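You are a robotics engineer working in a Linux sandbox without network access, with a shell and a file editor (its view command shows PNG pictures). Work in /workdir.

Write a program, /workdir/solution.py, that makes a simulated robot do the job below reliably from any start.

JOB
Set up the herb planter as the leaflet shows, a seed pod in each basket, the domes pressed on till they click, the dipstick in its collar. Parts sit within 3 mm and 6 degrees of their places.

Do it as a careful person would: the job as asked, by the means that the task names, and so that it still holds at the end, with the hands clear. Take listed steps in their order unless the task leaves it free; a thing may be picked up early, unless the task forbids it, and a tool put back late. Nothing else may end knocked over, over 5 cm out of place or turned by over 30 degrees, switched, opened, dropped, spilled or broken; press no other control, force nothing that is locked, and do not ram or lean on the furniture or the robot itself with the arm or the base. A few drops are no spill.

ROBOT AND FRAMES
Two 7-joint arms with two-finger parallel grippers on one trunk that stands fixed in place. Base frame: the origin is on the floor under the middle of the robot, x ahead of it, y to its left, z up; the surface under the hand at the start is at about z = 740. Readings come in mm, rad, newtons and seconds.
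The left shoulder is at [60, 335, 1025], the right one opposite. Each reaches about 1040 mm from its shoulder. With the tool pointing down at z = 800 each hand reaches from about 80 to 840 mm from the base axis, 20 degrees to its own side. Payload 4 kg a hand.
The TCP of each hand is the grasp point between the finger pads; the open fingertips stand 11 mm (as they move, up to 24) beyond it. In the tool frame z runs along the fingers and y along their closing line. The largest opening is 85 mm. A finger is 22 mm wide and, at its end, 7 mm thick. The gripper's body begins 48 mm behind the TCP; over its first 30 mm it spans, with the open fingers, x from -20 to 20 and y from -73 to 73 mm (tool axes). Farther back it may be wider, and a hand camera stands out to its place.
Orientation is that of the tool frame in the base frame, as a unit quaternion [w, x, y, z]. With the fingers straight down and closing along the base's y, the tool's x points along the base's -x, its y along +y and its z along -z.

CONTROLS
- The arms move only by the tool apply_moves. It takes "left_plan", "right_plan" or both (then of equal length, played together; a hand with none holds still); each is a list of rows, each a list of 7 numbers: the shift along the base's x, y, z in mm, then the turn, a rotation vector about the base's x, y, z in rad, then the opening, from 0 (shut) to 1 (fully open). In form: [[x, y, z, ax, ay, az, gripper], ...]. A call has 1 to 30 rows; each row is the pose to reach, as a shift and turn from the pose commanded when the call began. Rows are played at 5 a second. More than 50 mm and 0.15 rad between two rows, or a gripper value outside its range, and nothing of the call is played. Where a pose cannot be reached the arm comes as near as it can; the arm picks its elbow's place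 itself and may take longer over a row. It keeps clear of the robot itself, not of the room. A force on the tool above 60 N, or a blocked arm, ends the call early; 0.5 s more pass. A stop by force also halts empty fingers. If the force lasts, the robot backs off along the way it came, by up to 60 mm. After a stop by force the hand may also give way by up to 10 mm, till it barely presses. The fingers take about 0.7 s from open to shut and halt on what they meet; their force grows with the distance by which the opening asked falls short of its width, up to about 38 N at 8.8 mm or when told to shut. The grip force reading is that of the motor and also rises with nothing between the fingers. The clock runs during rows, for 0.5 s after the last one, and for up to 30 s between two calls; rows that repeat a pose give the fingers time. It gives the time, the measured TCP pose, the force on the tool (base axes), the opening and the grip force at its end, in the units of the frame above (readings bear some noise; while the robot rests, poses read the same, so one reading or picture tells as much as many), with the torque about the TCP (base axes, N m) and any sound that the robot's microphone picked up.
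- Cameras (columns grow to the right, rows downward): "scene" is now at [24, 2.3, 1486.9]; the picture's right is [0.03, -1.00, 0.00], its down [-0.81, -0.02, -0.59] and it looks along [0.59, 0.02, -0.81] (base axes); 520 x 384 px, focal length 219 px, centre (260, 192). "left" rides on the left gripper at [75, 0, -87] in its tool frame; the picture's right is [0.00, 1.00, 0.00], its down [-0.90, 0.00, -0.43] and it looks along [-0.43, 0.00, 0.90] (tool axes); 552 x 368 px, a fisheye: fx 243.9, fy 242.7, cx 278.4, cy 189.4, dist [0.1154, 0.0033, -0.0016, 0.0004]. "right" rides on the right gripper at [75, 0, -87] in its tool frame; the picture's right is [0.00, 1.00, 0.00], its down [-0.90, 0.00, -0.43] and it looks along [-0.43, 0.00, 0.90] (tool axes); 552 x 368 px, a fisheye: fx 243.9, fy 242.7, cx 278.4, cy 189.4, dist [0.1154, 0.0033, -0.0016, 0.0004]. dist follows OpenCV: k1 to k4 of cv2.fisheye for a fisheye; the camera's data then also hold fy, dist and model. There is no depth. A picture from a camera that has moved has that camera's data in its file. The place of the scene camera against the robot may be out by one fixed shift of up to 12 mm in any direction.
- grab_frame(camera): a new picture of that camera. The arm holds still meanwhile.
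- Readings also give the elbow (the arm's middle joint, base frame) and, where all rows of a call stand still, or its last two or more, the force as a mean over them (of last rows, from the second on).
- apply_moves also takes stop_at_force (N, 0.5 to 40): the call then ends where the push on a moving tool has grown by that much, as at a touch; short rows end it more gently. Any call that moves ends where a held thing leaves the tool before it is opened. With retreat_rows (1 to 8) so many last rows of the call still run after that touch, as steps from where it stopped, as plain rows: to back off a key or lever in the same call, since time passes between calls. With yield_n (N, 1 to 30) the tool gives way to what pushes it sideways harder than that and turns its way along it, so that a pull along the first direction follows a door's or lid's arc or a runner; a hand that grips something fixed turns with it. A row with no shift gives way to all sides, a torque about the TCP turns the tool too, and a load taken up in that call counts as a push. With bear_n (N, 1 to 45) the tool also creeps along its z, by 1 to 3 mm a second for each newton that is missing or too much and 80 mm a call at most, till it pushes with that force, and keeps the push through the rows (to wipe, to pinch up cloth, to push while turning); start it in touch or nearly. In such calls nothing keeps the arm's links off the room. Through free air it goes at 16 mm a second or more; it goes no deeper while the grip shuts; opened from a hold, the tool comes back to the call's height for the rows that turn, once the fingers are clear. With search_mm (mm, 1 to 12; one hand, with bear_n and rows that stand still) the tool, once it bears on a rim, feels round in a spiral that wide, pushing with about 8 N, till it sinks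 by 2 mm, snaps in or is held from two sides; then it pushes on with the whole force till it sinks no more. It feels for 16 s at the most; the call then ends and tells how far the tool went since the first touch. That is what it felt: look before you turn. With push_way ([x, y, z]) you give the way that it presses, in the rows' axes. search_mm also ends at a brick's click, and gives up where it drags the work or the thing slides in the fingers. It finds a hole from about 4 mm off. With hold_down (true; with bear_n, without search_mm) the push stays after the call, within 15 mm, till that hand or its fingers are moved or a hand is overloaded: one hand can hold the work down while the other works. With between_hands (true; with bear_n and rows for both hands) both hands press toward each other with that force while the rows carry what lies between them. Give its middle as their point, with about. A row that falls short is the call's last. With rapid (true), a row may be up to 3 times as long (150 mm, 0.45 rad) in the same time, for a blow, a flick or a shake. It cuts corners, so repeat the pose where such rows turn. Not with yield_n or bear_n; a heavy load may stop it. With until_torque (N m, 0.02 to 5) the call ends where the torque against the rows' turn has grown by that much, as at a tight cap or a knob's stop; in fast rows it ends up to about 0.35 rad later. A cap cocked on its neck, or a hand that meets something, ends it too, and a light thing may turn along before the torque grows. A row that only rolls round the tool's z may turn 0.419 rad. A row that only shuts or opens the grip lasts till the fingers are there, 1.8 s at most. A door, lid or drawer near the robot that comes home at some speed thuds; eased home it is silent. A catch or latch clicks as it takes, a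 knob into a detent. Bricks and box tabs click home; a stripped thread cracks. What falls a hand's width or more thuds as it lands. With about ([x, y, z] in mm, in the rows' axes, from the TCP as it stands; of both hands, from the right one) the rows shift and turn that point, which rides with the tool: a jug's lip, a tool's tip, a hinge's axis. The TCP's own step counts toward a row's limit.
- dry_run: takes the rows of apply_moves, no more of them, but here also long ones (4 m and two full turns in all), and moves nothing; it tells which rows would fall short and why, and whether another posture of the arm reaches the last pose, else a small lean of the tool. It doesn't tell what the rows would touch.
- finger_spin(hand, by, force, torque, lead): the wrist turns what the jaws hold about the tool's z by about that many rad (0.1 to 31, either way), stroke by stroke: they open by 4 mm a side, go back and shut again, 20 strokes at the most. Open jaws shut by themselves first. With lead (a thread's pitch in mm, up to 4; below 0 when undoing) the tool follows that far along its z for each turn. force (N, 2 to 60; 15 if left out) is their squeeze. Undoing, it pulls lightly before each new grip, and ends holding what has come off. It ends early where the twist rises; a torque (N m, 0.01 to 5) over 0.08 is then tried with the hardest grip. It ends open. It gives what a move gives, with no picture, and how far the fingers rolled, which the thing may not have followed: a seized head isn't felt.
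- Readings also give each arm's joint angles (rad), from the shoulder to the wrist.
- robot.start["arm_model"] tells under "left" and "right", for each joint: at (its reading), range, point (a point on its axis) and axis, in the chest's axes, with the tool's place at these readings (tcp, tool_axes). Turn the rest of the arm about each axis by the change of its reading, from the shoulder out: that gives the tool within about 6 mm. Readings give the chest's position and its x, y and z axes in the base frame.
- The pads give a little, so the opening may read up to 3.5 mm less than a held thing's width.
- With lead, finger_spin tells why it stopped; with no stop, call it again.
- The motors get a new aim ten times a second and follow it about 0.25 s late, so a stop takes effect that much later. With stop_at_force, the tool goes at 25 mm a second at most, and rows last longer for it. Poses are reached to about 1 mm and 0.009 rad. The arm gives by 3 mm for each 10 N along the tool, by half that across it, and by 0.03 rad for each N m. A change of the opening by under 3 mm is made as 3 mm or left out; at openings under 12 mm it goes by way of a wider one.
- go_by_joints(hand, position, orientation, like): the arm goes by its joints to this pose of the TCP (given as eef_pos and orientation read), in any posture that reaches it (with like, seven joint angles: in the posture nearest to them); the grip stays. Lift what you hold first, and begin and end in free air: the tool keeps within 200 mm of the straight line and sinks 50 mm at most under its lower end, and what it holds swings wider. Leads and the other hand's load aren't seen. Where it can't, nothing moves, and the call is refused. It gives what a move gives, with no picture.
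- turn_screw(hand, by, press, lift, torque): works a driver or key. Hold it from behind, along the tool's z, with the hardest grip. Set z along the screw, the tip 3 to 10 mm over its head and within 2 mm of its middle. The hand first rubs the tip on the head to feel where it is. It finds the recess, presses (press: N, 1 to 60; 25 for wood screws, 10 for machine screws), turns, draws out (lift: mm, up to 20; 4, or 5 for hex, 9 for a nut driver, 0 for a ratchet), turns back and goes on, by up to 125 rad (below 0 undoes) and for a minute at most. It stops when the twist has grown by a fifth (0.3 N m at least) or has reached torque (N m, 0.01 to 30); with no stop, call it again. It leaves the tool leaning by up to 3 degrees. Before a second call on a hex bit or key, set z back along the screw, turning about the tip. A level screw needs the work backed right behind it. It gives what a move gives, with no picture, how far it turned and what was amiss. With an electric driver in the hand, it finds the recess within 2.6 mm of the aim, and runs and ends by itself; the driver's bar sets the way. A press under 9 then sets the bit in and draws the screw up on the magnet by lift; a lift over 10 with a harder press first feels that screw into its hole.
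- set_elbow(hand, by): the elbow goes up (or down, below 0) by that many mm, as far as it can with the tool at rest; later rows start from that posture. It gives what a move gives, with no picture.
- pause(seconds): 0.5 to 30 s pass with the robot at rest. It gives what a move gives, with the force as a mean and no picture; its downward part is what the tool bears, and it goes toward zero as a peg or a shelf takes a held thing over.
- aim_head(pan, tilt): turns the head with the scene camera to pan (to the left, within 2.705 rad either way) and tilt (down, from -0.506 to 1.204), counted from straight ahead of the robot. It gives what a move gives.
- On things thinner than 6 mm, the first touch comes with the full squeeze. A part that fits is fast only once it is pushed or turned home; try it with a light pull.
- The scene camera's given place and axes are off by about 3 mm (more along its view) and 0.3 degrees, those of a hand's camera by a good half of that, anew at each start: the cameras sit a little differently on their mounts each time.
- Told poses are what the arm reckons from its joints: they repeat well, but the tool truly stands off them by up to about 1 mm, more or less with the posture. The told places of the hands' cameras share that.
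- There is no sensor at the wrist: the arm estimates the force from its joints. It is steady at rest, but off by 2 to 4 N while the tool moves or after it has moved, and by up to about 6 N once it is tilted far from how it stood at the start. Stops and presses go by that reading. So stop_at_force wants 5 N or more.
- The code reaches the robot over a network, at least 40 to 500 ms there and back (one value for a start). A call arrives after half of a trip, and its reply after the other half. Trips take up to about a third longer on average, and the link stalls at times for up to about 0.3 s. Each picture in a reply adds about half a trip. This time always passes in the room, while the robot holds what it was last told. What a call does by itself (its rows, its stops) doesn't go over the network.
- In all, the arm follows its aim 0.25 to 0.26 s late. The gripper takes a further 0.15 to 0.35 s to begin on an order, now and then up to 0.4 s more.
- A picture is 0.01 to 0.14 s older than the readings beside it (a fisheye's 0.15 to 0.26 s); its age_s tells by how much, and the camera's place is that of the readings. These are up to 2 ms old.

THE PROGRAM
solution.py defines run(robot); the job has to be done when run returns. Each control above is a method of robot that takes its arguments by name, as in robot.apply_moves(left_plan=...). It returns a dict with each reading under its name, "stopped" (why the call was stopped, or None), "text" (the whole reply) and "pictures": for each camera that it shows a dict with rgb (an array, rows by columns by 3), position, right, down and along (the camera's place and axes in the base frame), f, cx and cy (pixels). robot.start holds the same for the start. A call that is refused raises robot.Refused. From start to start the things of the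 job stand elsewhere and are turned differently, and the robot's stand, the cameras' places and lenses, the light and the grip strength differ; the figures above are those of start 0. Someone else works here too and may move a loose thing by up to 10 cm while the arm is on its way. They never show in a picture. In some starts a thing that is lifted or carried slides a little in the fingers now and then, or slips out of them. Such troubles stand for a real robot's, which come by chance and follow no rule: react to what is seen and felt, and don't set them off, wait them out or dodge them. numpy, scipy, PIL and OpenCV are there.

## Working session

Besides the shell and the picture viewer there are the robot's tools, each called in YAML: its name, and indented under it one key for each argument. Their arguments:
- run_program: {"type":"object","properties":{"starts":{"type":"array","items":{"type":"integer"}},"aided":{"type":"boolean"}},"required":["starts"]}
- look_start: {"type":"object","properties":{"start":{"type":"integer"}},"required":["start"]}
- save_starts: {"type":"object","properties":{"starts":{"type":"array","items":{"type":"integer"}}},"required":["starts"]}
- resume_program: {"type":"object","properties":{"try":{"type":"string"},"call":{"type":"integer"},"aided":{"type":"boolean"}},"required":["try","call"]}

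Start 0 reads:
clock: 0.0
left_eef_pos: [428.1, 166.9, 1100.9]
left_orientation: [0.0, 0.001, 1.0, 0.0]
left_ft_force: [0.0, 0.0, 0.0]
left_moment: [0.0, 0.0, 0.0]
left_gripper_width: 85.1
left_finger_force: 0.0
left_joint angles: [0.003, 0.257, -0.55, 1.424, 0.133, 1.497, 2.595]
left_elbow: [163.8, 335.9, 1432.9]
right_eef_pos: [424.3, -177.9, 1100.1]
right_orientation: [0.001, 0.001, 1.0, 0.0]
right_ft_force: [0.0, 0.0, 0.0]
right_moment: [0.0, 0.0, 0.0]
right_gripper_width: 85.1
right_finger_force: 0.1
right_joint angles: [-0.215, 0.286, -0.826, 1.445, 0.209, 1.501, 2.536]
right_elbow: [170.0, -362.1, 1430.0]
chest position: [-0.0, -0.0, 1024.7]
chest axes: [[1.0, -0.0002, 0.0], [0.0002, 1.0, 0.0], [0.0, 0.0, 1.0]]
head pan, tilt: [0.028, 0.944]
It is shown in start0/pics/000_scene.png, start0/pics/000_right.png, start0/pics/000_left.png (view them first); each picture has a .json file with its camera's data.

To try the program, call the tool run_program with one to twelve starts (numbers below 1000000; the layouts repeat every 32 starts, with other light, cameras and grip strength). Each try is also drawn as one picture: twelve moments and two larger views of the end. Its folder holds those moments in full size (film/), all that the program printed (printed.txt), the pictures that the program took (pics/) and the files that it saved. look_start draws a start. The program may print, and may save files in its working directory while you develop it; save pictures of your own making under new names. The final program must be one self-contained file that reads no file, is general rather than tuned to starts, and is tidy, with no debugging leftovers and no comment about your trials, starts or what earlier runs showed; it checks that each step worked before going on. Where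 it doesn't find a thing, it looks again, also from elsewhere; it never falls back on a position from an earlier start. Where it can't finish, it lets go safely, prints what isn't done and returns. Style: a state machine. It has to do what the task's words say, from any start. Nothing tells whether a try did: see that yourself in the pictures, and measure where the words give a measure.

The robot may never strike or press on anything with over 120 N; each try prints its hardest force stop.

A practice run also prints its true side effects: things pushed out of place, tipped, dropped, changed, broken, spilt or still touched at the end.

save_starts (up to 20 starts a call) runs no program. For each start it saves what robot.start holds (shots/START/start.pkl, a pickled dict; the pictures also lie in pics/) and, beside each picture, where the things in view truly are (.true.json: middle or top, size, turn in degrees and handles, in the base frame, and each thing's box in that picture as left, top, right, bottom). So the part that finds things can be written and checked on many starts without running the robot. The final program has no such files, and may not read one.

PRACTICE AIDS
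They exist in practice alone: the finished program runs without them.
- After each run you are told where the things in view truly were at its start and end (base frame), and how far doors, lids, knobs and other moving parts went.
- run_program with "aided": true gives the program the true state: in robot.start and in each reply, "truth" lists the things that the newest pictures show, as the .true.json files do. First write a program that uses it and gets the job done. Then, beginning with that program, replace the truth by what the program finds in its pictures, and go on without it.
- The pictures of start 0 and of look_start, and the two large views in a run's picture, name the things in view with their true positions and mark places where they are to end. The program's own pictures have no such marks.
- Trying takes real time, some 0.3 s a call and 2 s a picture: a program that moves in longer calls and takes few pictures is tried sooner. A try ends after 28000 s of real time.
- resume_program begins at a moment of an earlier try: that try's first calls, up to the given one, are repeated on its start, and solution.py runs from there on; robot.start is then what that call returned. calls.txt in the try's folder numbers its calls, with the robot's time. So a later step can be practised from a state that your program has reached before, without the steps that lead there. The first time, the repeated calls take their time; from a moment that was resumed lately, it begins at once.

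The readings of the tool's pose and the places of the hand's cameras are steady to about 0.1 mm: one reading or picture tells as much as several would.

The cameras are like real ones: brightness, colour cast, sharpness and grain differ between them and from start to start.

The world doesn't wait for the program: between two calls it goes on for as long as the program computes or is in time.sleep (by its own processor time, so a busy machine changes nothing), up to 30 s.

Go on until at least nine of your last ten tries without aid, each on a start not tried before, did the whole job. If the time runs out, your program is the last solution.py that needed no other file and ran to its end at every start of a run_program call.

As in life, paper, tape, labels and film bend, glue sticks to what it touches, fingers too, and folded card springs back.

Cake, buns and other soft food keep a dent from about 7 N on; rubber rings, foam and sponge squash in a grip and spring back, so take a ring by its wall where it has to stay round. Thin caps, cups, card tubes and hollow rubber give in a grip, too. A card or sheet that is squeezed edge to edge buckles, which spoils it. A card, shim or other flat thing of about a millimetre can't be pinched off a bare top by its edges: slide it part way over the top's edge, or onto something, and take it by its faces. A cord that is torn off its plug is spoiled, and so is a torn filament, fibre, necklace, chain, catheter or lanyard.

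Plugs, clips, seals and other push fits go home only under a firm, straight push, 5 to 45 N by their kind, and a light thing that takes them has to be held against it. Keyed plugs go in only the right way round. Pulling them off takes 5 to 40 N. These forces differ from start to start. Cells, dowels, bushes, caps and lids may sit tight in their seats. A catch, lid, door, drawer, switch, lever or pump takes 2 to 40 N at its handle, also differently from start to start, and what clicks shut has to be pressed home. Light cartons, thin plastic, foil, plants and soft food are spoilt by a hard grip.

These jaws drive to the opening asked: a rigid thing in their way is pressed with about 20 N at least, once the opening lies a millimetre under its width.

```bash
cd /workdir; ls -laR . | head -50; for f in start0/pics/*.json; do echo $f; cat $f; echo; done; nproc; free -g; python3 -c "import cv2, scipy, numpy; print(cv2.__version__, scipy.__version__, numpy.__version__)"; pip list 2>/dev/null
```

```text
.:
total 16
drwxr-xr-x  4 agent agent 4096 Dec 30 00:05 .
drwxr-xr-x 22 root  root  4096 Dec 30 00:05 ..
drwxr-xr-x  2 agent agent 4096 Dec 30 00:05 pics
drwxr-xr-x  3 agent agent 4096 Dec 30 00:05 start0

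./pics:
total 8
drwxr-xr-x 2 agent agent 4096 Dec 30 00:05 .
drwxr-xr-x 4 agent agent 4096 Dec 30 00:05 ..

./start0:
total 12
drwxr-xr-x 3 agent agent 4096 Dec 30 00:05 .
drwxr-xr-x 4 agent agent 4096 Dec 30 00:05 ..
drwxr-xr-x 2 agent agent 4096 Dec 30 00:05 pics

./start0/pics:
total 920
drwxr-xr-x 2 agent agent   4096 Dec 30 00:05 .
drwxr-xr-x 3 agent agent   4096 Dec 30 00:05 ..
-rw-r--r-- 1 agent agent    270 Jan  1  1970 000_left.json
-rw-r--r-- 1 agent agent 330769 Jan  1  1970 000_left.png
-rw-r--r-- 1 agent agent    271 Jan  1  1970 000_right.json
-rw-r--r-- 1 agent agent 288789 Jan  1  1970 000_right.png
-rw-r--r-- 1 agent agent    193 Jan  1  1970 000_scene.json
-rw-r--r-- 1 agent agent 297060 Jan  1  1970 000_scene.png
start0/pics/000_left.json
{"position": [352.8, 166.4, 1188.7], "right": [0.0006, 1.0, 0.0002], "down": [0.9029, -0.0006, 0.4298], "along": [0.4298, -0.0002, -0.9029], "f": 243.9, "cx": 278.4, "cy": 189.4, "fy": 242.7, "dist": [0.1154, 0.0033, -0.0016, 0.0004], "model": "fisheye", "age_s": 0.222}
start0/pics/000_right.json
{"position": [348.4, -178.0, 1187.7], "right": [0.0008, 1.0, 0.0001], "down": [0.9023, -0.0008, 0.4311], "along": [0.4311, -0.0003, -0.9023], "f": 243.9, "cx": 278.4, "cy": 189.4, "fy": 242.7, "dist": [0.1154, 0.0033, -0.0016, 0.0004], "model": "fisheye", "age_s": 0.219}
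start0/pics/000_scene.json
{"position": [24.0, 2.3, 1486.9], "right": [0.0276, -0.9996, 0.0], "down": [-0.8096, -0.0223, -0.5866], "along": [0.5864, 0.0162, -0.8099], "f": 219.4, "cx": 260.0, "cy": 192.0, "age_s": 0.031}
2
               total        used        free      shared  buff/cache   available
Mem:               3           0           3           0           0           3
Swap:              0           0           0
4.12.0 1.16.1 2.3.5
```

View /workdir/start0/pics/000_scene.png

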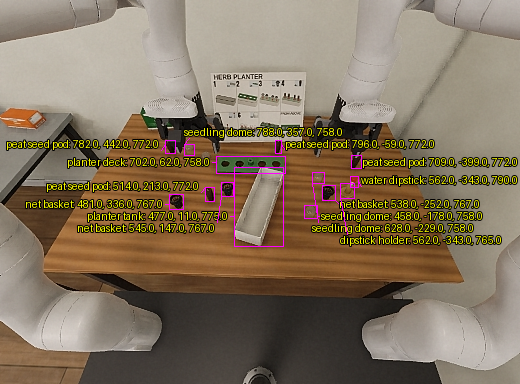

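View /workdir/start0/pics/000_right.png

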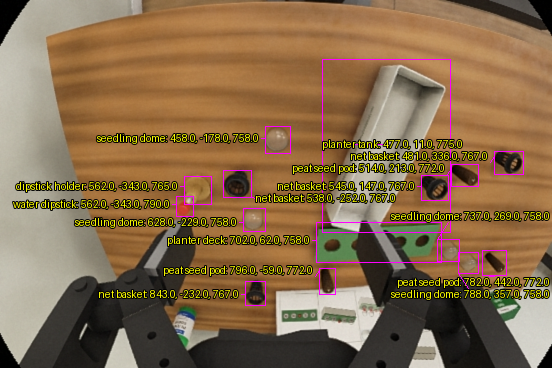

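View /workdir/start0/pics/000_left.png

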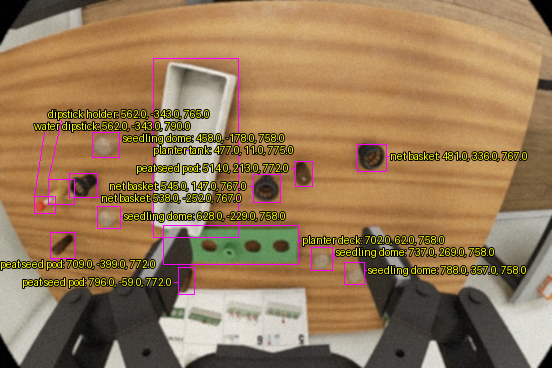

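save_starts:
  starts: [0,1,2,3,4,5,6,7,8,9,10,11,12,13,14,15]

```text
shots/0: start.pkl, pics/000_scene.true.json, pics/000_right.true.json, pics/000_left.true.json
shots/1: start.pkl, pics/000_scene.true.json, pics/000_right.true.json, pics/000_left.true.json
shots/2: start.pkl, pics/000_scene.true.json, pics/000_right.true.json, pics/000_left.true.json
shots/3: start.pkl, pics/000_scene.true.json, pics/000_right.true.json, pics/000_left.true.json
shots/4: start.pkl, pics/000_scene.true.json, pics/000_right.true.json, pics/000_left.true.json
shots/5: start.pkl, pics/000_scene.true.json, pics/000_right.true.json, pics/000_left.true.json
shots/6: start.pkl, pics/000_scene.true.json, pics/000_right.true.json, pics/000_left.true.json
shots/7: start.pkl, pics/000_scene.true.json, pics/000_right.true.json, pics/000_left.true.json
shots/8: start.pkl, pics/000_scene.true.json, pics/000_right.true.json, pics/000_left.true.json
shots/9: start.pkl, pics/000_scene.true.json, pics/000_right.true.json, pics/000_left.true.json
shots/10: start.pkl, pics/000_scene.true.json, pics/000_right.true.json, pics/000_left.true.json
shots/11: start.pkl, pics/000_scene.true.json, pics/000_right.true.json, pics/000_left.true.json
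shots/12: start.pkl, pics/000_scene.true.json, pics/000_right.true.json, pics/000_left.true.json
shots/13: start.pkl, pics/000_scene.true.json, pics/000_right.true.json, pics/000_left.true.json
shots/14: start.pkl, pics/000_scene.true.json, pics/000_right.true.json, pics/000_left.true.json
shots/15: start.pkl, pics/000_scene.true.json, pics/000_right.true.json, pics/000_left.true.json
```

look_start:
  start: 1

```text
clock: 0.0
left_eef_pos: [522.3, 148.5, 1005.2]
left_orientation: [0.0, 0.001, 1.0, 0.0]
left_ft_force: [0.0, 0.0, 0.0]
left_moment: [0.0, 0.0, 0.0]
left_gripper_width: 85.2
left_finger_force: 0.0
left_joint angles: [0.003, 0.559, -0.632, 1.346, 0.326, 1.344, 2.506]
left_elbow: [280.1, 336.0, 1383.9]
right_eef_pos: [405.6, -216.2, 1101.1]
right_orientation: [0.001, 0.0, 1.0, 0.0]
right_ft_force: [0.0, 0.0, 0.0]
right_moment: [0.0, 0.0, 0.0]
right_gripper_width: 85.2
right_finger_force: 0.0
right_joint angles: [-0.627, 0.344, -1.302, 1.525, 0.332, 1.524, 2.466]
right_elbow: [163.8, -418.0, 1423.0]
chest position: [0.2, -0.1, 1024.8]
chest axes: [[1.0, -0.0002, 0.0], [0.0002, 1.0, 0.0], [0.0, 0.0, 1.0]]
head pan, tilt: [-0.089, 0.983]
pictures: runs/002_start1/pics/000_scene.png, runs/002_start1/pics/000_right.png, runs/002_start1/pics/000_left.png
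```

```bash
cd /workdir; ls -R shots/0 runs; for c in scene right left; do cat shots/0/pics/000_$c.true.json; echo; done; python3 -c "
import pickle
d=pickle.load(open('shots/0/start.pkl','rb'))
for k,v in d.items():
    if k=='pictures':
        for c,p in v.items(): print(c,{a:(b if a!='rgb' else b.shape) for a,b in p.items()})
    else: print(k,v)
"
```

```text
runs:
002_start1

runs/002_start1:
pics

runs/002_start1/pics:
000_left.json
000_left.png
000_right.json
000_right.png
000_scene.json
000_scene.png

shots/0:
pics
start.pkl

shots/0/pics:
000_left.json
000_left.png
000_left.true.json
000_right.json
000_right.png
000_right.true.json
000_scene.json
000_scene.png
000_scene.true.json
{"time_s": 0.0, "things": [{"name": "planter tank", "centre": [477.0, 11.0, 775.0], "size": [300.0, 96.0, 70.0], "yaw": -16.0, "tilt": 0, "foot_top_z": [740.0, 810.0], "box": [234, 167, 283, 246]}, {"name": "planter deck", "centre": [702.0, 62.0, 758.0], "size": [300.0, 96.0, 36.0], "yaw": -89.0, "tilt": 0, "foot_top_z": [740.0, 776.0], "box": [216, 156, 285, 173]}, {"name": "net basket", "centre": [481.0, 336.0, 767.0], "size": [49.0, 47.0, 55.0], "yaw": -178.0, "tilt": 0, "foot_top_z": [740.0, 795.0], "box": [169, 194, 183, 209]}, {"name": "peat seed pod", "centre": [514.0, 213.0, 772.0], "size": [28.0, 28.0, 64.0], "yaw": -106.0, "tilt": 0, "foot_top_z": [740.0, 804.0], "box": [205, 187, 214, 201]}, {"name": "net basket", "centre": [545.0, 147.0, 767.0], "size": [49.0, 47.0, 55.0], "yaw": 8.0, "tilt": 0, "foot_top_z": [740.0, 795.0], "box": [221, 182, 233, 196]}, {"name": "peat seed pod", "centre": [782.0, 442.0, 772.0], "size": [28.0, 28.0, 64.0], "yaw": -66.0, "tilt": 0, "foot_top_z": [740.0, 804.0], "box": [165, 140, 175, 153]}, {"name": "net basket", "centre": [538.0, -252.0,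 767.0], "size": [49.0, 47.0, 55.0], "yaw": 34.0, "tilt": 0, "foot_top_z": [740.0, 795.0], "box": [322, 185, 335, 200]}, {"name": "peat seed pod", "centre": [796.0, -59.0, 772.0], "size": [28.0, 28.0, 64.0], "yaw": 113.0, "tilt": 0, "foot_top_z": [740.0, 804.0], "box": [275, 140, 281, 153]}, {"name": "net basket", "centre": [843.0, -232.0, 767.0], "size": [49.0, 47.0, 55.0], "yaw": 56.0, "tilt": 0, "foot_top_z": [740.0, 795.0]}, {"name": "peat seed pod", "centre": [709.0, -399.0, 772.0], "size": [28.0, 28.0, 64.0], "yaw": -139.0, "tilt": 0, "foot_top_z": [740.0, 804.0], "box": [351, 155, 361, 168]}, {"name": "water dipstick", "centre": [562.0, -343.0, 790.0], "size": [22.0, 22.0, 91.0], "yaw": -68.0, "tilt": 0, "foot_top_z": [745.0, 836.0], "box": [350, 176, 358, 187]}, {"name": "seedling dome", "centre": [737.0, 269.0, 758.0], "size": [45.0, 43.0, 37.0], "yaw": 55.0, "tilt": 0, "foot_top_z": [740.0, 777.0]}, {"name": "seedling dome", "centre": [788.0, 357.0, 758.0], "size": [45.0, 43.0, 37.0], "yaw": -148.0, "tilt": 0, "foot_top_z": [740.0, 777.0], "box": [184, 144, 194, 155]}, {"name": "seedling dome", "centre": [458.0, -178.0, 758.0], "size": [45.0, 43.0, 37.0], "yaw": -110.0, "tilt": 0, "foot_top_z": [740.0, 777.0], "box": [304, 205, 317, 218]}, {"name": "seedling dome", "centre": [628.0, -229.0, 758.0], "size": [45.0, 43.0, 37.0], "yaw": -139.0, "tilt": 0, "foot_top_z": [740.0, 777.0], "box": [312, 172, 324, 183]}, {"name": "dipstick holder", "centre": [562.0, -343.0, 765.0], "size": [56.0, 56.0, 50.0], "yaw": -68.0, "tilt": 0, "foot_top_z": [740.0, 790.0], "box": [340, 183, 354, 198]}]}
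{"time_s": 0.0, "things": [{"name": "planter tank", "centre": [477.0, 11.0, 775.0], "size": [300.0, 96.0, 70.0], "yaw": -16.0, "tilt": 0, "foot_top_z": [740.0, 810.0], "box": [322, 59, 450, 232]}, {"name": "planter deck", "centre": [702.0, 62.0, 758.0], "size": [300.0, 96.0, 36.0], "yaw": -89.0, "tilt": 0, "foot_top_z": [740.0, 776.0], "box": [316, 222, 441, 262]}, {"name": "net basket", "centre": [481.0, 336.0, 767.0], "size": [49.0, 47.0, 55.0], "yaw": -178.0, "tilt": 0, "foot_top_z": [740.0, 795.0], "box": [494, 151, 523, 174]}, {"name": "peat seed pod", "centre": [514.0, 213.0, 772.0], "size": [28.0, 28.0, 64.0], "yaw": -106.0, "tilt": 0, "foot_top_z": [740.0, 804.0], "box": [451, 164, 478, 186]}, {"name": "net basket", "centre": [545.0, 147.0, 767.0], "size": [49.0, 47.0, 55.0], "yaw": 8.0, "tilt": 0, "foot_top_z": [740.0, 795.0], "box": [421, 175, 448, 200]}, {"name": "peat seed pod", "centre": [782.0, 442.0, 772.0], "size": [28.0, 28.0, 64.0], "yaw": -66.0, "tilt": 0, "foot_top_z": [740.0, 804.0], "box": [482, 250, 506, 275]}, {"name": "net basket", "centre": [538.0, -252.0, 767.0], "size": [49.0, 47.0, 55.0], "yaw": 34.0, "tilt": 0, "foot_top_z": [740.0, 795.0], "box": [223, 170, 251, 197]}, {"name": "peat seed pod", "centre": [796.0, -59.0, 772.0], "size": [28.0, 28.0, 64.0], "yaw": 113.0, "tilt": 0, "foot_top_z": [740.0, 804.0], "box": [319, 268, 335, 294]}, {"name": "net basket", "centre": [843.0, -232.0, 767.0], "size": [49.0, 47.0, 55.0], "yaw": 56.0, "tilt": 0, "foot_top_z": [740.0, 795.0], "box": [245, 281, 265, 305]}, {"name": "peat seed pod", "centre": [709.0, -399.0, 772.0], "size": [28.0, 28.0, 64.0], "yaw": -139.0, "tilt": 0, "foot_top_z": [740.0, 804.0]}, {"name": "water dipstick", "centre": [562.0, -343.0, 790.0], "size": [22.0, 22.0, 91.0], "yaw":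 -68.0, "tilt": 0, "foot_top_z": [745.0, 836.0], "box": [176, 196, 193, 216]}, {"name": "seedling dome", "centre": [737.0, 269.0, 758.0], "size": [45.0, 43.0, 37.0], "yaw": 55.0, "tilt": 0, "foot_top_z": [740.0, 777.0], "box": [437, 239, 459, 261]}, {"name": "seedling dome", "centre": [788.0, 357.0, 758.0], "size": [45.0, 43.0, 37.0], "yaw": -148.0, "tilt": 0, "foot_top_z": [740.0, 777.0], "box": [458, 252, 478, 273]}, {"name": "seedling dome", "centre": [458.0, -178.0, 758.0], "size": [45.0, 43.0, 37.0], "yaw": -110.0, "tilt": 0, "foot_top_z": [740.0, 777.0], "box": [265, 126, 290, 153]}, {"name": "seedling dome", "centre": [628.0, -229.0, 758.0], "size": [45.0, 43.0, 37.0], "yaw": -139.0, "tilt": 0, "foot_top_z": [740.0, 777.0], "box": [243, 208, 265, 231]}, {"name": "dipstick holder", "centre": [562.0, -343.0, 765.0], "size": [56.0, 56.0, 50.0], "yaw": -68.0, "tilt": 0, "foot_top_z": [740.0, 790.0], "box": [184, 176, 211, 204]}]}
{"time_s": 0.0, "things": [{"name": "planter tank", "centre": [477.0, 11.0, 775.0], "size": [300.0, 96.0, 70.0], "yaw": -16.0, "tilt": 0, "foot_top_z": [740.0, 810.0], "box": [153, 58, 238, 237]}, {"name": "planter deck", "centre": [702.0, 62.0, 758.0], "size": [300.0, 96.0, 36.0], "yaw": -89.0, "tilt": 0, "foot_top_z": [740.0, 776.0], "box": [163, 225, 298, 264]}, {"name": "net basket", "centre": [481.0, 336.0, 767.0], "size": [49.0, 47.0, 55.0], "yaw": -178.0, "tilt": 0, "foot_top_z": [740.0, 795.0], "box": [357, 144, 386, 171]}, {"name": "peat seed pod", "centre": [514.0, 213.0, 772.0], "size": [28.0, 28.0, 64.0], "yaw": -106.0, "tilt": 0, "foot_top_z": [740.0, 804.0], "box": [295, 161, 312, 186]}, {"name": "net basket", "centre": [545.0, 147.0, 767.0], "size": [49.0, 47.0, 55.0], "yaw": 8.0, "tilt": 0, "foot_top_z": [740.0, 795.0], "box":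 [253, 174, 280, 202]}, {"name": "peat seed pod", "centre": [782.0, 442.0, 772.0], "size": [28.0, 28.0, 64.0], "yaw": -66.0, "tilt": 0, "foot_top_z": [740.0, 804.0]}, {"name": "net basket", "centre": [538.0, -252.0, 767.0], "size": [49.0, 47.0, 55.0], "yaw": 34.0, "tilt": 0, "foot_top_z": [740.0, 795.0], "box": [69, 173, 97, 197]}, {"name": "peat seed pod", "centre": [796.0, -59.0, 772.0], "size": [28.0, 28.0, 64.0], "yaw": 113.0, "tilt": 0, "foot_top_z": [740.0, 804.0], "box": [178, 267, 194, 294]}, {"name": "net basket", "centre": [843.0, -232.0, 767.0], "size": [49.0, 47.0, 55.0], "yaw": 56.0, "tilt": 0, "foot_top_z": [740.0, 795.0]}, {"name": "peat seed pod", "centre": [709.0, -399.0, 772.0], "size": [28.0, 28.0, 64.0], "yaw": -139.0, "tilt": 0, "foot_top_z": [740.0, 804.0], "box": [50, 232, 75, 258]}, {"name": "water dipstick", "centre": [562.0, -343.0, 790.0], "size": [22.0, 22.0, 91.0], "yaw": -68.0, "tilt": 0, "foot_top_z": [745.0, 836.0], "box": [34, 196, 55, 213]}, {"name": "seedling dome", "centre": [737.0, 269.0, 758.0], "size": [45.0, 43.0, 37.0], "yaw": 55.0, "tilt": 0, "foot_top_z": [740.0, 777.0], "box": [311, 247, 332, 270]}, {"name": "seedling dome", "centre": [788.0, 357.0, 758.0], "size": [45.0, 43.0, 37.0], "yaw": -148.0, "tilt": 0, "foot_top_z": [740.0, 777.0], "box": [344, 262, 364, 284]}, {"name": "seedling dome", "centre": [458.0, -178.0, 758.0], "size": [45.0, 43.0, 37.0], "yaw": -110.0, "tilt": 0, "foot_top_z": [740.0, 777.0], "box": [92, 132, 119, 157]}, {"name": "seedling dome", "centre": [628.0, -229.0, 758.0], "size": [45.0, 43.0, 37.0], "yaw": -139.0, "tilt": 0, "foot_top_z": [740.0, 777.0], "box": [97, 206, 120, 228]}, {"name": "dipstick holder", "centre": [562.0, -343.0, 765.0], "size": [56.0, 56.0, 50.0], "yaw": -68.0, "tilt": 0, "foot_top_z":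 [740.0, 790.0], "box": [48, 179, 74, 204]}]}
stopped None
text clock: 0.0
left_eef_pos: [428.1, 166.9, 1100.9]
left_orientation: [0.0, 0.001, 1.0, 0.0]
left_ft_force: [0.0, 0.0, 0.0]
left_moment: [0.0, 0.0, 0.0]
left_gripper_width: 85.1
left_finger_force: 0.0
left_joint angles: [0.003, 0.257, -0.55, 1.424, 0.133, 1.497, 2.595]
left_elbow: [163.8, 335.9, 1432.9]
right_eef_pos: [424.3, -177.9, 1100.1]
right_orientation: [0.001, 0.001, 1.0, 0.0]
right_ft_force: [0.0, 0.0, 0.0]
right_moment: [0.0, 0.0, 0.0]
right_gripper_width: 85.1
right_finger_force: 0.1
right_joint angles: [-0.215, 0.286, -0.826, 1.445, 0.209, 1.501, 2.536]
right_elbow: [170.0, -362.1, 1430.0]
chest position: [-0.0, -0.0, 1024.7]
chest axes: [[1.0, -0.0002, 0.0], [0.0002, 1.0, 0.0], [0.0, 0.0, 1.0]]
head pan, tilt: [0.028, 0.944]
clock 0.0
left_eef_pos [428.1, 166.9, 1100.9]
left_orientation [0.0, 0.001, 1.0, 0.0]
left_ft_force [0.0, 0.0, 0.0]
left_moment [0.0, 0.0, 0.0]
left_gripper_width 85.1
left_finger_force 0.0
left_joint angles [0.003, 0.257, -0.55, 1.424, 0.133, 1.497, 2.595]
left_elbow [163.8, 335.9, 1432.9]
right_eef_pos [424.3, -177.9, 1100.1]
right_orientation [0.001, 0.001, 1.0, 0.0]
right_ft_force [0.0, 0.0, 0.0]
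right_moment [0.0, 0.0, 0.0]
right_gripper_width 85.1
right_finger_force 0.1
right_joint angles [-0.215, 0.286, -0.826, 1.445, 0.209, 1.501, 2.536]
right_elbow [170.0, -362.1, 1430.0]
chest position [-0.0, -0.0, 1024.7]
chest axes [[1.0, -0.0002, 0.0], [0.0002, 1.0, 0.0], [0.0, 0.0, 1.0]]
head pan, tilt [0.028, 0.944]
scene {'position': array([  24. ,    2.3, 1486.9]), 'right': array([ 0.0276, -0.9996,  0.    ]), 'down': array([-0.8096, -0.0223, -0.5866]), 'along': array([ 0.5864,  0.0162, -0.8099]), 'f': 219.4, 'cx': 260.0, 'cy': 192.0, 'age_s': 0.031, 'rgb': (384, 520, 3)}
right {'position': array([ 348.4, -178. , 1187.7]), 'right': array([8.e-04, 1.e+00, 1.e-04]), 'down': array([ 9.023e-01, -8.000e-04,  4.311e-01]), 'along': array([ 4.311e-01, -3.000e-04, -9.023e-01]), 'f': 243.9, 'cx': 278.4, 'cy': 189.4, 'fy': 242.7, 'dist': array([ 0.1154,  0.0033, -0.0016,  0.0004]), 'model': 'fisheye', 'age_s': 0.219, 'rgb': (368, 552, 3)}
left {'position': array([ 352.8,  166.4, 1188.7]), 'right': array([6.e-04, 1.e+00, 2.e-04]), 'down': array([ 9.029e-01, -6.000e-04,  4.298e-01]), 'along': array([ 4.298e-01, -2.000e-04, -9.029e-01]), 'f': 243.9, 'cx': 278.4, 'cy': 189.4, 'fy': 242.7, 'dist': array([ 0.1154,  0.0033, -0.0016,  0.0004]), 'model': 'fisheye', 'age_s': 0.222, 'rgb': (368, 552, 3)}
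arm_model {'left': {'at': [0.00314, 0.25709, -0.54908, 1.42349, 0.13334, 1.49837, 2.5953], 'range': [[-3.05433, 3.05433], [-2.19911, 2.19911], [-3.05433, 3.05433], [0.03491, 2.53073], [-3.05433, 3.05433], [-2.04204, 2.04204], [-3.05433, 3.05433]], 'point': [[60.0, 330.0, -128.4], [60.0, 335.4, 0.0], [113.5, 341.6, 203.5], [163.8, 336.0, 407.8], [338.1, 222.4, 393.5], [428.2, 167.3, 385.8], [428.1, 167.1, 218.3]], 'axis': [[0.0, 0.0, -1.0], [0.0031, 1.0, 0.0], [0.2543, -0.0008, 0.9671], [0.5074, 0.8514, -0.1327], [0.8517, -0.519, -0.0727], [0.5203, 0.854, -0.0001], [-0.0003, 0.0001, -1.0]], 'slides': [False, False, False, False, False, False, False], 'tcp': [428.0, 167.1, 76.3], 'tool_axes': [[-1.0, 0.001, 0.0003], [0.001, 1.0, 0.0001], [-0.0003, 0.0001, -1.0]]}, 'right': {'at': [-0.21468, 0.28536, -0.82572, 1.44461, 0.20961, 1.50098, 2.53544], 'range': [[-3.05433, 3.05433], [-2.19911, 2.19911], [-3.05433, 3.05433], [0.03491, 2.53073], [-3.05433, 3.05433], [-2.04204, 2.04204], [-3.05433, 3.05433]], 'point': [[60.0, -330.0, -128.4], [58.9, -335.3, 0.0], [115.4, -354.1, 201.9], [169.8, -361.5, 405.1], [337.3, -238.1, 392.1], [424.1, -177.8, 384.8], [424.3, -177.6, 217.4]], 'axis': [[0.0, 0.0, 1.0], [0.213, 0.9771, 0.0], [-0.2751, 0.06, -0.9595], [-0.5448, 0.8126, 0.207], [-0.8205, -0.5675, 0.0686], [-0.5689, 0.8224, -0.0007], [-0.0013, -0.0001, 1.0]], 'slides': [False, False, False, False, False, False, False], 'tcp': [424.4, -177.6, 75.3], 'tool_axes': [[-1.0, 0.001, -0.0013], [0.001, 1.0, 0.0001], [0.0013, 0.0001, -1.0]]}}
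```

View /workdir/runs/002_start1/pics/000_scene.png

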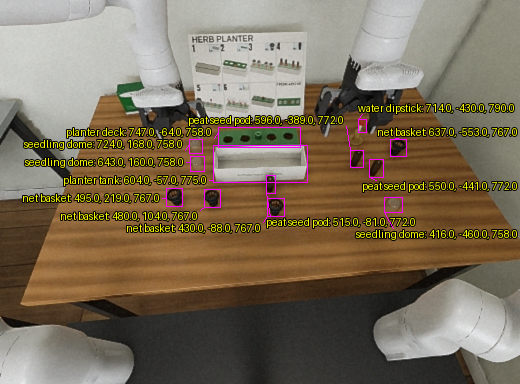

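```bash
cd /workdir; cat > tab.py <<'E'
import json,glob,sys,pickle
for s in sorted(int(x.split('/')[1]) for x in glob.glob('shots/*')):
    th={}
    for c in ('scene','left','right'):
        for t in json.load(open(f'shots/{s}/pics/000_{c}.true.json'))['things']:
            th[(t['name'],tuple(t['centre']))]=t
    d=pickle.load(open(f'shots/{s}/start.pkl','rb'))
    print('==',s,d['left_eef_pos'],d['right_eef_pos'],d['head pan, tilt'])
    for n in sorted(set(k[0] for k in th)):
        ts=[t for k,t in th.items() if k[0]==n]
        print('  ',n,ts[0]['size'],ts[0]['foot_top_z'],[(int(t['centre'][0]),int(t['centre'][1]),int(t['yaw'])) for t in ts], set(tuple(t.keys()) for t in ts if len(t)>7))
E
python3 tab.py
python3 -c "
import cv2,numpy as np
ims=[cv2.imread(f'shots/{s}/pics/000_scene.png') for s in range(16)]
ims=[cv2.resize(i[20:300,40:480],None,fx=1.1,fy=1.1) for i in ims]
cv2.imwrite('pics/m.png',np.vstack([np.hstack(ims[i*4:i*4+4]) for i in range(4)]))
"
```

```text
== 0 [428.1, 166.9, 1100.9] [424.3, -177.9, 1100.1] [0.028, 0.944]
   dipstick holder [56.0, 56.0, 50.0] [740.0, 790.0] [(562, -343, -68)] set()
   net basket [49.0, 47.0, 55.0] [740.0, 795.0] [(481, 336, -178), (545, 147, 8), (538, -252, 34), (843, -232, 56)] set()
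   peat seed pod [28.0, 28.0, 64.0] [740.0, 804.0] [(514, 213, -106), (782, 442, -66), (796, -59, 113), (709, -399, -139)] set()
   planter deck [300.0, 96.0, 36.0] [740.0, 776.0] [(702, 62, -89)] set()
   planter tank [300.0, 96.0, 70.0] [740.0, 810.0] [(477, 11, -16)] set()
   seedling dome [45.0, 43.0, 37.0] [740.0, 777.0] [(737, 269, 55), (788, 357, -148), (458, -178, -110), (628, -229, -139)] set()
   water dipstick [22.0, 22.0, 91.0] [745.0, 836.0] [(562, -343, -68)] set()
== 1 [522.3, 148.5, 1005.2] [405.6, -216.2, 1101.1] [-0.089, 0.983]
   net basket [49.0, 47.0, 55.0] [740.0, 795.0] [(480, 104, 95), (495, 219, 43), (637, -553, -82), (430, -88, 128)] set()
   peat seed pod [28.0, 28.0, 64.0] [740.0, 804.0] [(880, 268, -153), (515, -81, -169), (550, -441, 175), (596, -389, 145)] set()
   planter deck [300.0, 96.0, 36.0] [740.0, 776.0] [(747, -64, -91)] set()
   planter tank [300.0, 96.0, 70.0] [740.0, 810.0] [(604, -57, -93)] set()
   seedling dome [45.0, 43.0, 37.0] [740.0, 777.0] [(643, 160, -118), (724, 168, -94), (811, -365, 171), (416, -460, 144)] set()
   water dipstick [22.0, 22.0, 91.0] [745.0, 836.0] [(714, -430, -99)] set()
== 2 [469.7, 273.2, 1021.5] [530.0, -120.5, 1027.8] [0.108, 0.911]
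   dipstick holder [56.0, 56.0, 50.0] [740.0, 790.0] [(724, -152, -74)] set()
   net basket [49.0, 47.0, 55.0] [740.0, 795.0] [(734, 293, 98), (519, 381, -99), (434, -2, 146), (471, -161, 42)] set()
   peat seed pod [28.0, 28.0, 64.0] [740.0, 804.0] [(497, 99, 0), (550, 309, 179), (704, -329, -105), (821, -142, -44)] set()
   planter deck [300.0, 96.0, 36.0] [740.0, 776.0] [(728, 75, 91)] set()
   planter tank [300.0, 96.0, 70.0] [740.0, 810.0] [(595, 100, -90)] set()
   seedling dome [45.0, 43.0, 37.0] [740.0, 777.0] [(616, 442, 44), (724, 525, -56), (443, -262, 136), (629, -207, -95)] set()
   water dipstick [22.0, 22.0, 91.0] [745.0, 836.0] [(724, -152, -74)] set()
== 3 [410.0, 207.4, 1101.6] [518.6, -253.6, 1001.5] [-0.215, 0.86]
   dipstick holder [56.0, 56.0, 50.0] [740.0, 790.0] [(586, -275, -115)] set()
   net basket [49.0, 47.0, 55.0] [740.0, 795.0] [(465, -11, 102), (474, 168, -172), (410, -306, 120), (827, -408, -5)] set()
   peat seed pod [28.0, 28.0, 64.0] [740.0, 804.0] [(718, 369, -28), (427, 54, -40), (835, -211, -115), (514, -209, -167)] set()
   planter deck [300.0, 96.0, 36.0] [740.0, 776.0] [(750, 22, 101)] set()
   planter tank [300.0, 96.0, 70.0] [740.0, 810.0] [(595, 0, -90)] set()
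   seedling dome [45.0, 43.0, 37.0] [740.0, 777.0] [(783, 375, -99), (729, 238, -179), (743, -183, -137), (721, -292, -129)] set()
   water dipstick [22.0, 22.0, 91.0] [745.0, 836.0] [(586, -275, -115)] set()
== 4 [503.4, 202.8, 993.8] [508.9, -188.3, 1038.4] [-0.04, 0.881]
   dipstick holder [56.0, 56.0, 50.0] [740.0, 790.0] [(661, -445, -123)] set()
   net basket [49.0, 47.0, 55.0] [740.0, 795.0] [(501, 333, 86), (645, 176, -176), (522, 12, 112), (661, -308, -104)] set()
   peat seed pod [28.0, 28.0, 64.0] [740.0, 804.0] [(616, 277, 49), (759, 208, -178), (811, -319, 129), (734, -252, 123)] set()
   planter deck [300.0, 96.0, 36.0] [740.0, 776.0] [(790, -12, -88)] set()
   planter tank [300.0, 96.0, 70.0] [740.0, 810.0] [(644, -63, -91)] set()
   seedling dome [45.0, 43.0, 37.0] [740.0, 777.0] [(765, 266, -160), (695, 392, -37), (452, -207, 117), (535, -331, -37)] set()
   water dipstick [22.0, 22.0, 91.0] [745.0, 836.0] [(661, -444, -123)] set()
== 5 [467.1, 277.4, 1048.0] [519.3, -160.3, 1018.3] [0.314, 1.042]
   dipstick holder [56.0, 56.0, 50.0] [740.0, 790.0] [(644, -324, -77)] set()
   net basket [49.0, 47.0, 55.0] [740.0, 795.0] [(768, 331, -54), (682, 309, -79), (450, -207, -158), (709, -225, 120)] set()
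   peat seed pod [28.0, 28.0, 64.0] [740.0, 804.0] [(569, 310, 95), (654, 513, -65), (519, -112, -13), (829, -236, -113)] set()
   planter deck [300.0, 96.0, 36.0] [740.0, 776.0] [(713, 50, 75)] set()
   planter tank [300.0, 96.0, 70.0] [740.0, 810.0] [(519, 101, -109)] set()
   seedling dome [45.0, 43.0, 37.0] [740.0, 777.0] [(731, 449, -166), (462, 369, 157), (766, -315, 8), (624, -187, -2)] set()
   water dipstick [22.0, 22.0, 91.0] [745.0, 836.0] [(644, -323, -77)] set()
== 6 [436.2, 145.0, 1092.5] [485.0, -245.7, 1069.5] [-0.209, 0.934]
   dipstick holder [56.0, 56.0, 50.0] [740.0, 790.0] [(649, -453, -118)] set()
   net basket [49.0, 47.0, 55.0] [740.0, 795.0] [(461, 100, -147), (700, 132, 84), (635, -294, 117), (436, -118, 48)] set()
   peat seed pod [28.0, 28.0, 64.0] [740.0, 804.0] [(444, -43, 130), (421, 214, 112), (461, -504, -21), (564, -267, 94)] set()
   planter deck [300.0, 96.0, 36.0] [740.0, 776.0] [(735, -94, -90)] set()
   planter tank [300.0, 96.0, 70.0] [740.0, 810.0] [(600, -78, -95)] set()
   seedling dome [45.0, 43.0, 37.0] [740.0, 777.0] [(585, 234, 17), (897, 217, 161), (555, -369, -15), (461, -266, -4)] set()
   water dipstick [22.0, 22.0, 91.0] [745.0, 836.0] [(649, -453, -118)] set()
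== 7 [511.4, 281.3, 1031.6] [446.6, -110.1, 1096.0] [0.229, 0.784]
   net basket [49.0, 47.0, 55.0] [740.0, 795.0] [(740, 477, 111), (684, 213, -25), (533, -65, -26), (670, -97, -64)] set()
   peat seed pod [28.0, 28.0, 64.0] [740.0, 804.0] [(612, 207, -86), (511, 239, -72), (675, -360, -78), (878, -198, -133)] set()
   planter deck [300.0, 96.0, 36.0] [740.0, 776.0] [(789, 84, -94)] set()
   planter tank [300.0, 96.0, 70.0] [740.0, 810.0] [(513, 75, -2)] set()
   seedling dome [45.0, 43.0, 37.0] [740.0, 777.0] [(764, 282, 92), (655, 446, 175), (784, -172, 54), (611, -196, 34)] set()
   water dipstick [22.0, 22.0, 91.0] [745.0, 836.0] [(711, -273, -88)] set()
== 8 [433.6, 153.0, 1089.1] [510.2, -187.8, 1019.6] [-0.065, 0.834]
   dipstick holder [56.0, 56.0, 50.0] [740.0, 790.0] [(740, -332, -79)] set()
   net basket [49.0, 47.0, 55.0] [740.0, 795.0] [(491, 347, -163), (737, 326, 8), (493, -175, 170), (540, -290, 163)] set()
   peat seed pod [28.0, 28.0, 64.0] [740.0, 804.0] [(756, 242, 100), (436, 151, 68), (811, 96, -84), (528, -408, 132)] set()
   planter deck [300.0, 96.0, 36.0] [740.0, 776.0] [(730, 50, -90)] set()
   planter tank [300.0, 96.0, 70.0] [740.0, 810.0] [(601, 48, -86)] set()
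   seedling dome [45.0, 43.0, 37.0] [740.0, 777.0] [(645, 412, 19), (625, 256, -144), (702, -196, -35), (620, -191, 146)] set()
   water dipstick [22.0, 22.0, 91.0] [745.0, 836.0] [(740, -332, -79)] set()
== 9 [513.4, 178.3, 1046.9] [501.6, -209.6, 1045.3] [-0.134, 0.927]
   dipstick holder [56.0, 56.0, 50.0] [740.0, 790.0] [(740, -337, -77)] set()
   net basket [49.0, 47.0, 55.0] [740.0, 795.0] [(670, 374, -61), (631, 143, -163), (485, -315, -5), (585, -506, -93)] set()
   peat seed pod [28.0, 28.0, 64.0] [740.0, 804.0] [(462, 267, 134), (670, 209, -24), (683, -194, -122), (890, -328, -83)] set()
   planter deck [300.0, 96.0, 36.0] [740.0, 776.0] [(746, 23, -87)] set()
   planter tank [300.0, 96.0, 70.0] [740.0, 810.0] [(489, -43, -155)] set()
   seedling dome [45.0, 43.0, 37.0] [740.0, 777.0] [(751, 248, -144), (767, 374, 133), (473, -201, -136), (826, -420, 70)] set()
   water dipstick [22.0, 22.0, 91.0] [745.0, 836.0] [(740, -337, -77)] set()
== 10 [516.3, 169.9, 1022.8] [465.8, -280.3, 1011.2] [-0.058, 0.942]
   dipstick holder [56.0, 56.0, 50.0] [740.0, 790.0] [(798, -298, -123)] set()
   net basket [49.0, 47.0, 55.0] [740.0, 795.0] [(455, 72, -115), (504, 242, 38), (798, -426, -68), (621, -176, -2)] set()
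   peat seed pod [28.0, 28.0, 64.0] [740.0, 804.0] [(384, 136, -128), (602, 68, -160), (482, -142, 112), (557, -481, 175)] set()
   planter deck [300.0, 96.0, 36.0] [740.0, 776.0] [(765, 65, -95)] set()
   planter tank [300.0, 96.0, 70.0] [740.0, 810.0] [(470, -38, 179)] set()
   seedling dome [45.0, 43.0, 37.0] [740.0, 777.0] [(757, 324, 56), (627, 384, 176), (737, -140, -157), (402, -187, 52)] set()
   water dipstick [22.0, 22.0, 91.0] [745.0, 836.0] [(798, -298, -123)] set()
== 11 [511.6, 181.4, 1026.5] [514.8, -357.8, 1014.1] [-0.079, 0.93]
   dipstick holder [56.0, 56.0, 50.0] [740.0, 790.0] [(621, -405, -71)] set()
   net basket [49.0, 47.0, 55.0] [740.0, 795.0] [(684, 318, 27), (420, 77, 173), (578, -316, -158), (699, -486, -79)] set()
   peat seed pod [28.0, 28.0, 64.0] [740.0, 804.0] [(701, 205, 3), (607, 159, 44), (843, -480, 167), (759, -265, 105)] set()
   planter deck [300.0, 96.0, 36.0] [740.0, 776.0] [(693, -38, -87)] set()
   planter tank [300.0, 96.0, 70.0] [740.0, 810.0] [(457, -123, 45)] set()
   seedling dome [45.0, 43.0, 37.0] [740.0, 777.0] [(438, 203, -120), (878, 191, -116), (444, -444, -36), (872, -402, 105)] set()
   water dipstick [22.0, 22.0, 91.0] [745.0, 836.0] [(621, -405, -71)] set()
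== 12 [434.0, 152.6, 1065.4] [497.9, -218.7, 1039.9] [0.066, 0.878]
   dipstick holder [56.0, 56.0, 50.0] [740.0, 790.0] [(683, -373, -80)] set()
   net basket [49.0, 47.0, 55.0] [740.0, 795.0] [(551, 375, 48), (636, 411, -13), (826, -372, 174), (643, -193, 103)] set()
   peat seed pod [28.0, 28.0, 64.0] [740.0, 804.0] [(780, 352, 56), (703, 252, -148), (492, -38, 176), (744, -179, -106)] set()
   planter deck [300.0, 96.0, 36.0] [740.0, 776.0] [(771, 63, -89)] set()
   planter tank [300.0, 96.0, 70.0] [740.0, 810.0] [(639, 48, -93)] set()
   seedling dome [45.0, 43.0, 37.0] [740.0, 777.0] [(512, 32, -17), (529, 160, -4), (786, -248, 42), (567, -343, 170)] set()
   water dipstick [22.0, 22.0, 91.0] [745.0, 836.0] [(683, -373, -80)] set()
== 13 [518.2, 162.6, 998.7] [478.6, -259.6, 999.7] [-0.065, 1.03]
   dipstick holder [56.0, 56.0, 50.0] [740.0, 790.0] [(637, -367, -98)] set()
   net basket [49.0, 47.0, 55.0] [740.0, 795.0] [(439, 132, 67), (689, 56, -78), (411, -317, -19), (440, -431, -169)] set()
   peat seed pod [28.0, 28.0, 64.0] [740.0, 804.0] [(769, 107, 7), (682, 276, 96), (790, -425, 100), (621, -485, 35)] set()
   planter deck [300.0, 96.0, 36.0] [740.0, 776.0] [(678, -141, -93)] set()
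   planter tank [300.0, 96.0, 70.0] [740.0, 810.0] [(514, -79, 104)] set()
   seedling dome [45.0, 43.0, 37.0] [740.0, 777.0] [(764, 315, -63), (596, 186, 126), (718, -569, -43), (549, -397, -2)] set()
   water dipstick [22.0, 22.0, 91.0] [745.0, 836.0] [(637, -367, -98)] set()
== 14 [510.1, 185.1, 1030.5] [430.2, -162.9, 1092.0] [0.049, 0.897]
   net basket [49.0, 47.0, 55.0] [740.0, 795.0] [(392, 363, -66), (420, 257, 163), (665, -253, 96), (870, -196, -70)] set()
   peat seed pod [28.0, 28.0, 64.0] [740.0, 804.0] [(570, 246, -111), (498, 142, 5), (492, 71, -79), (518, -279, -145)] set()
   planter deck [300.0, 96.0, 36.0] [740.0, 776.0] [(729, 42, -85)] set()
   planter tank [300.0, 96.0, 70.0] [740.0, 810.0] [(593, 48, -89)] set()
   seedling dome [45.0, 43.0, 37.0] [740.0, 777.0] [(691, 273, -66), (586, 315, -178), (585, -385, 174), (484, -180, -176)] set()
   water dipstick [22.0, 22.0, 91.0] [745.0, 836.0] [(715, -373, -93)] set()
== 15 [469.5, 273.9, 1014.7] [436.5, -145.7, 1073.5] [0.035, 0.85]
   net basket [49.0, 47.0, 55.0] [740.0, 795.0] [(686, 353, 69), (493, 153, -96), (494, -95, -162), (440, -173, 84)] set()
   peat seed pod [28.0, 28.0, 64.0] [740.0, 804.0] [(531, -26, 7), (475, 352, 108), (627, -416, -103), (750, -248, -93)] set()
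   planter deck [300.0, 96.0, 36.0] [740.0, 776.0] [(788, 76, -77)] set()
   planter tank [300.0, 96.0, 70.0] [740.0, 810.0] [(629, 22, 87)] set()
   seedling dome [45.0, 43.0, 37.0] [740.0, 777.0] [(769, 316, -59), (661, 496, 112), (580, -208, -160), (860, -278, 41)] set()
   water dipstick [22.0, 22.0, 91.0] [745.0, 836.0] [(735, -361, -92)] set()
```

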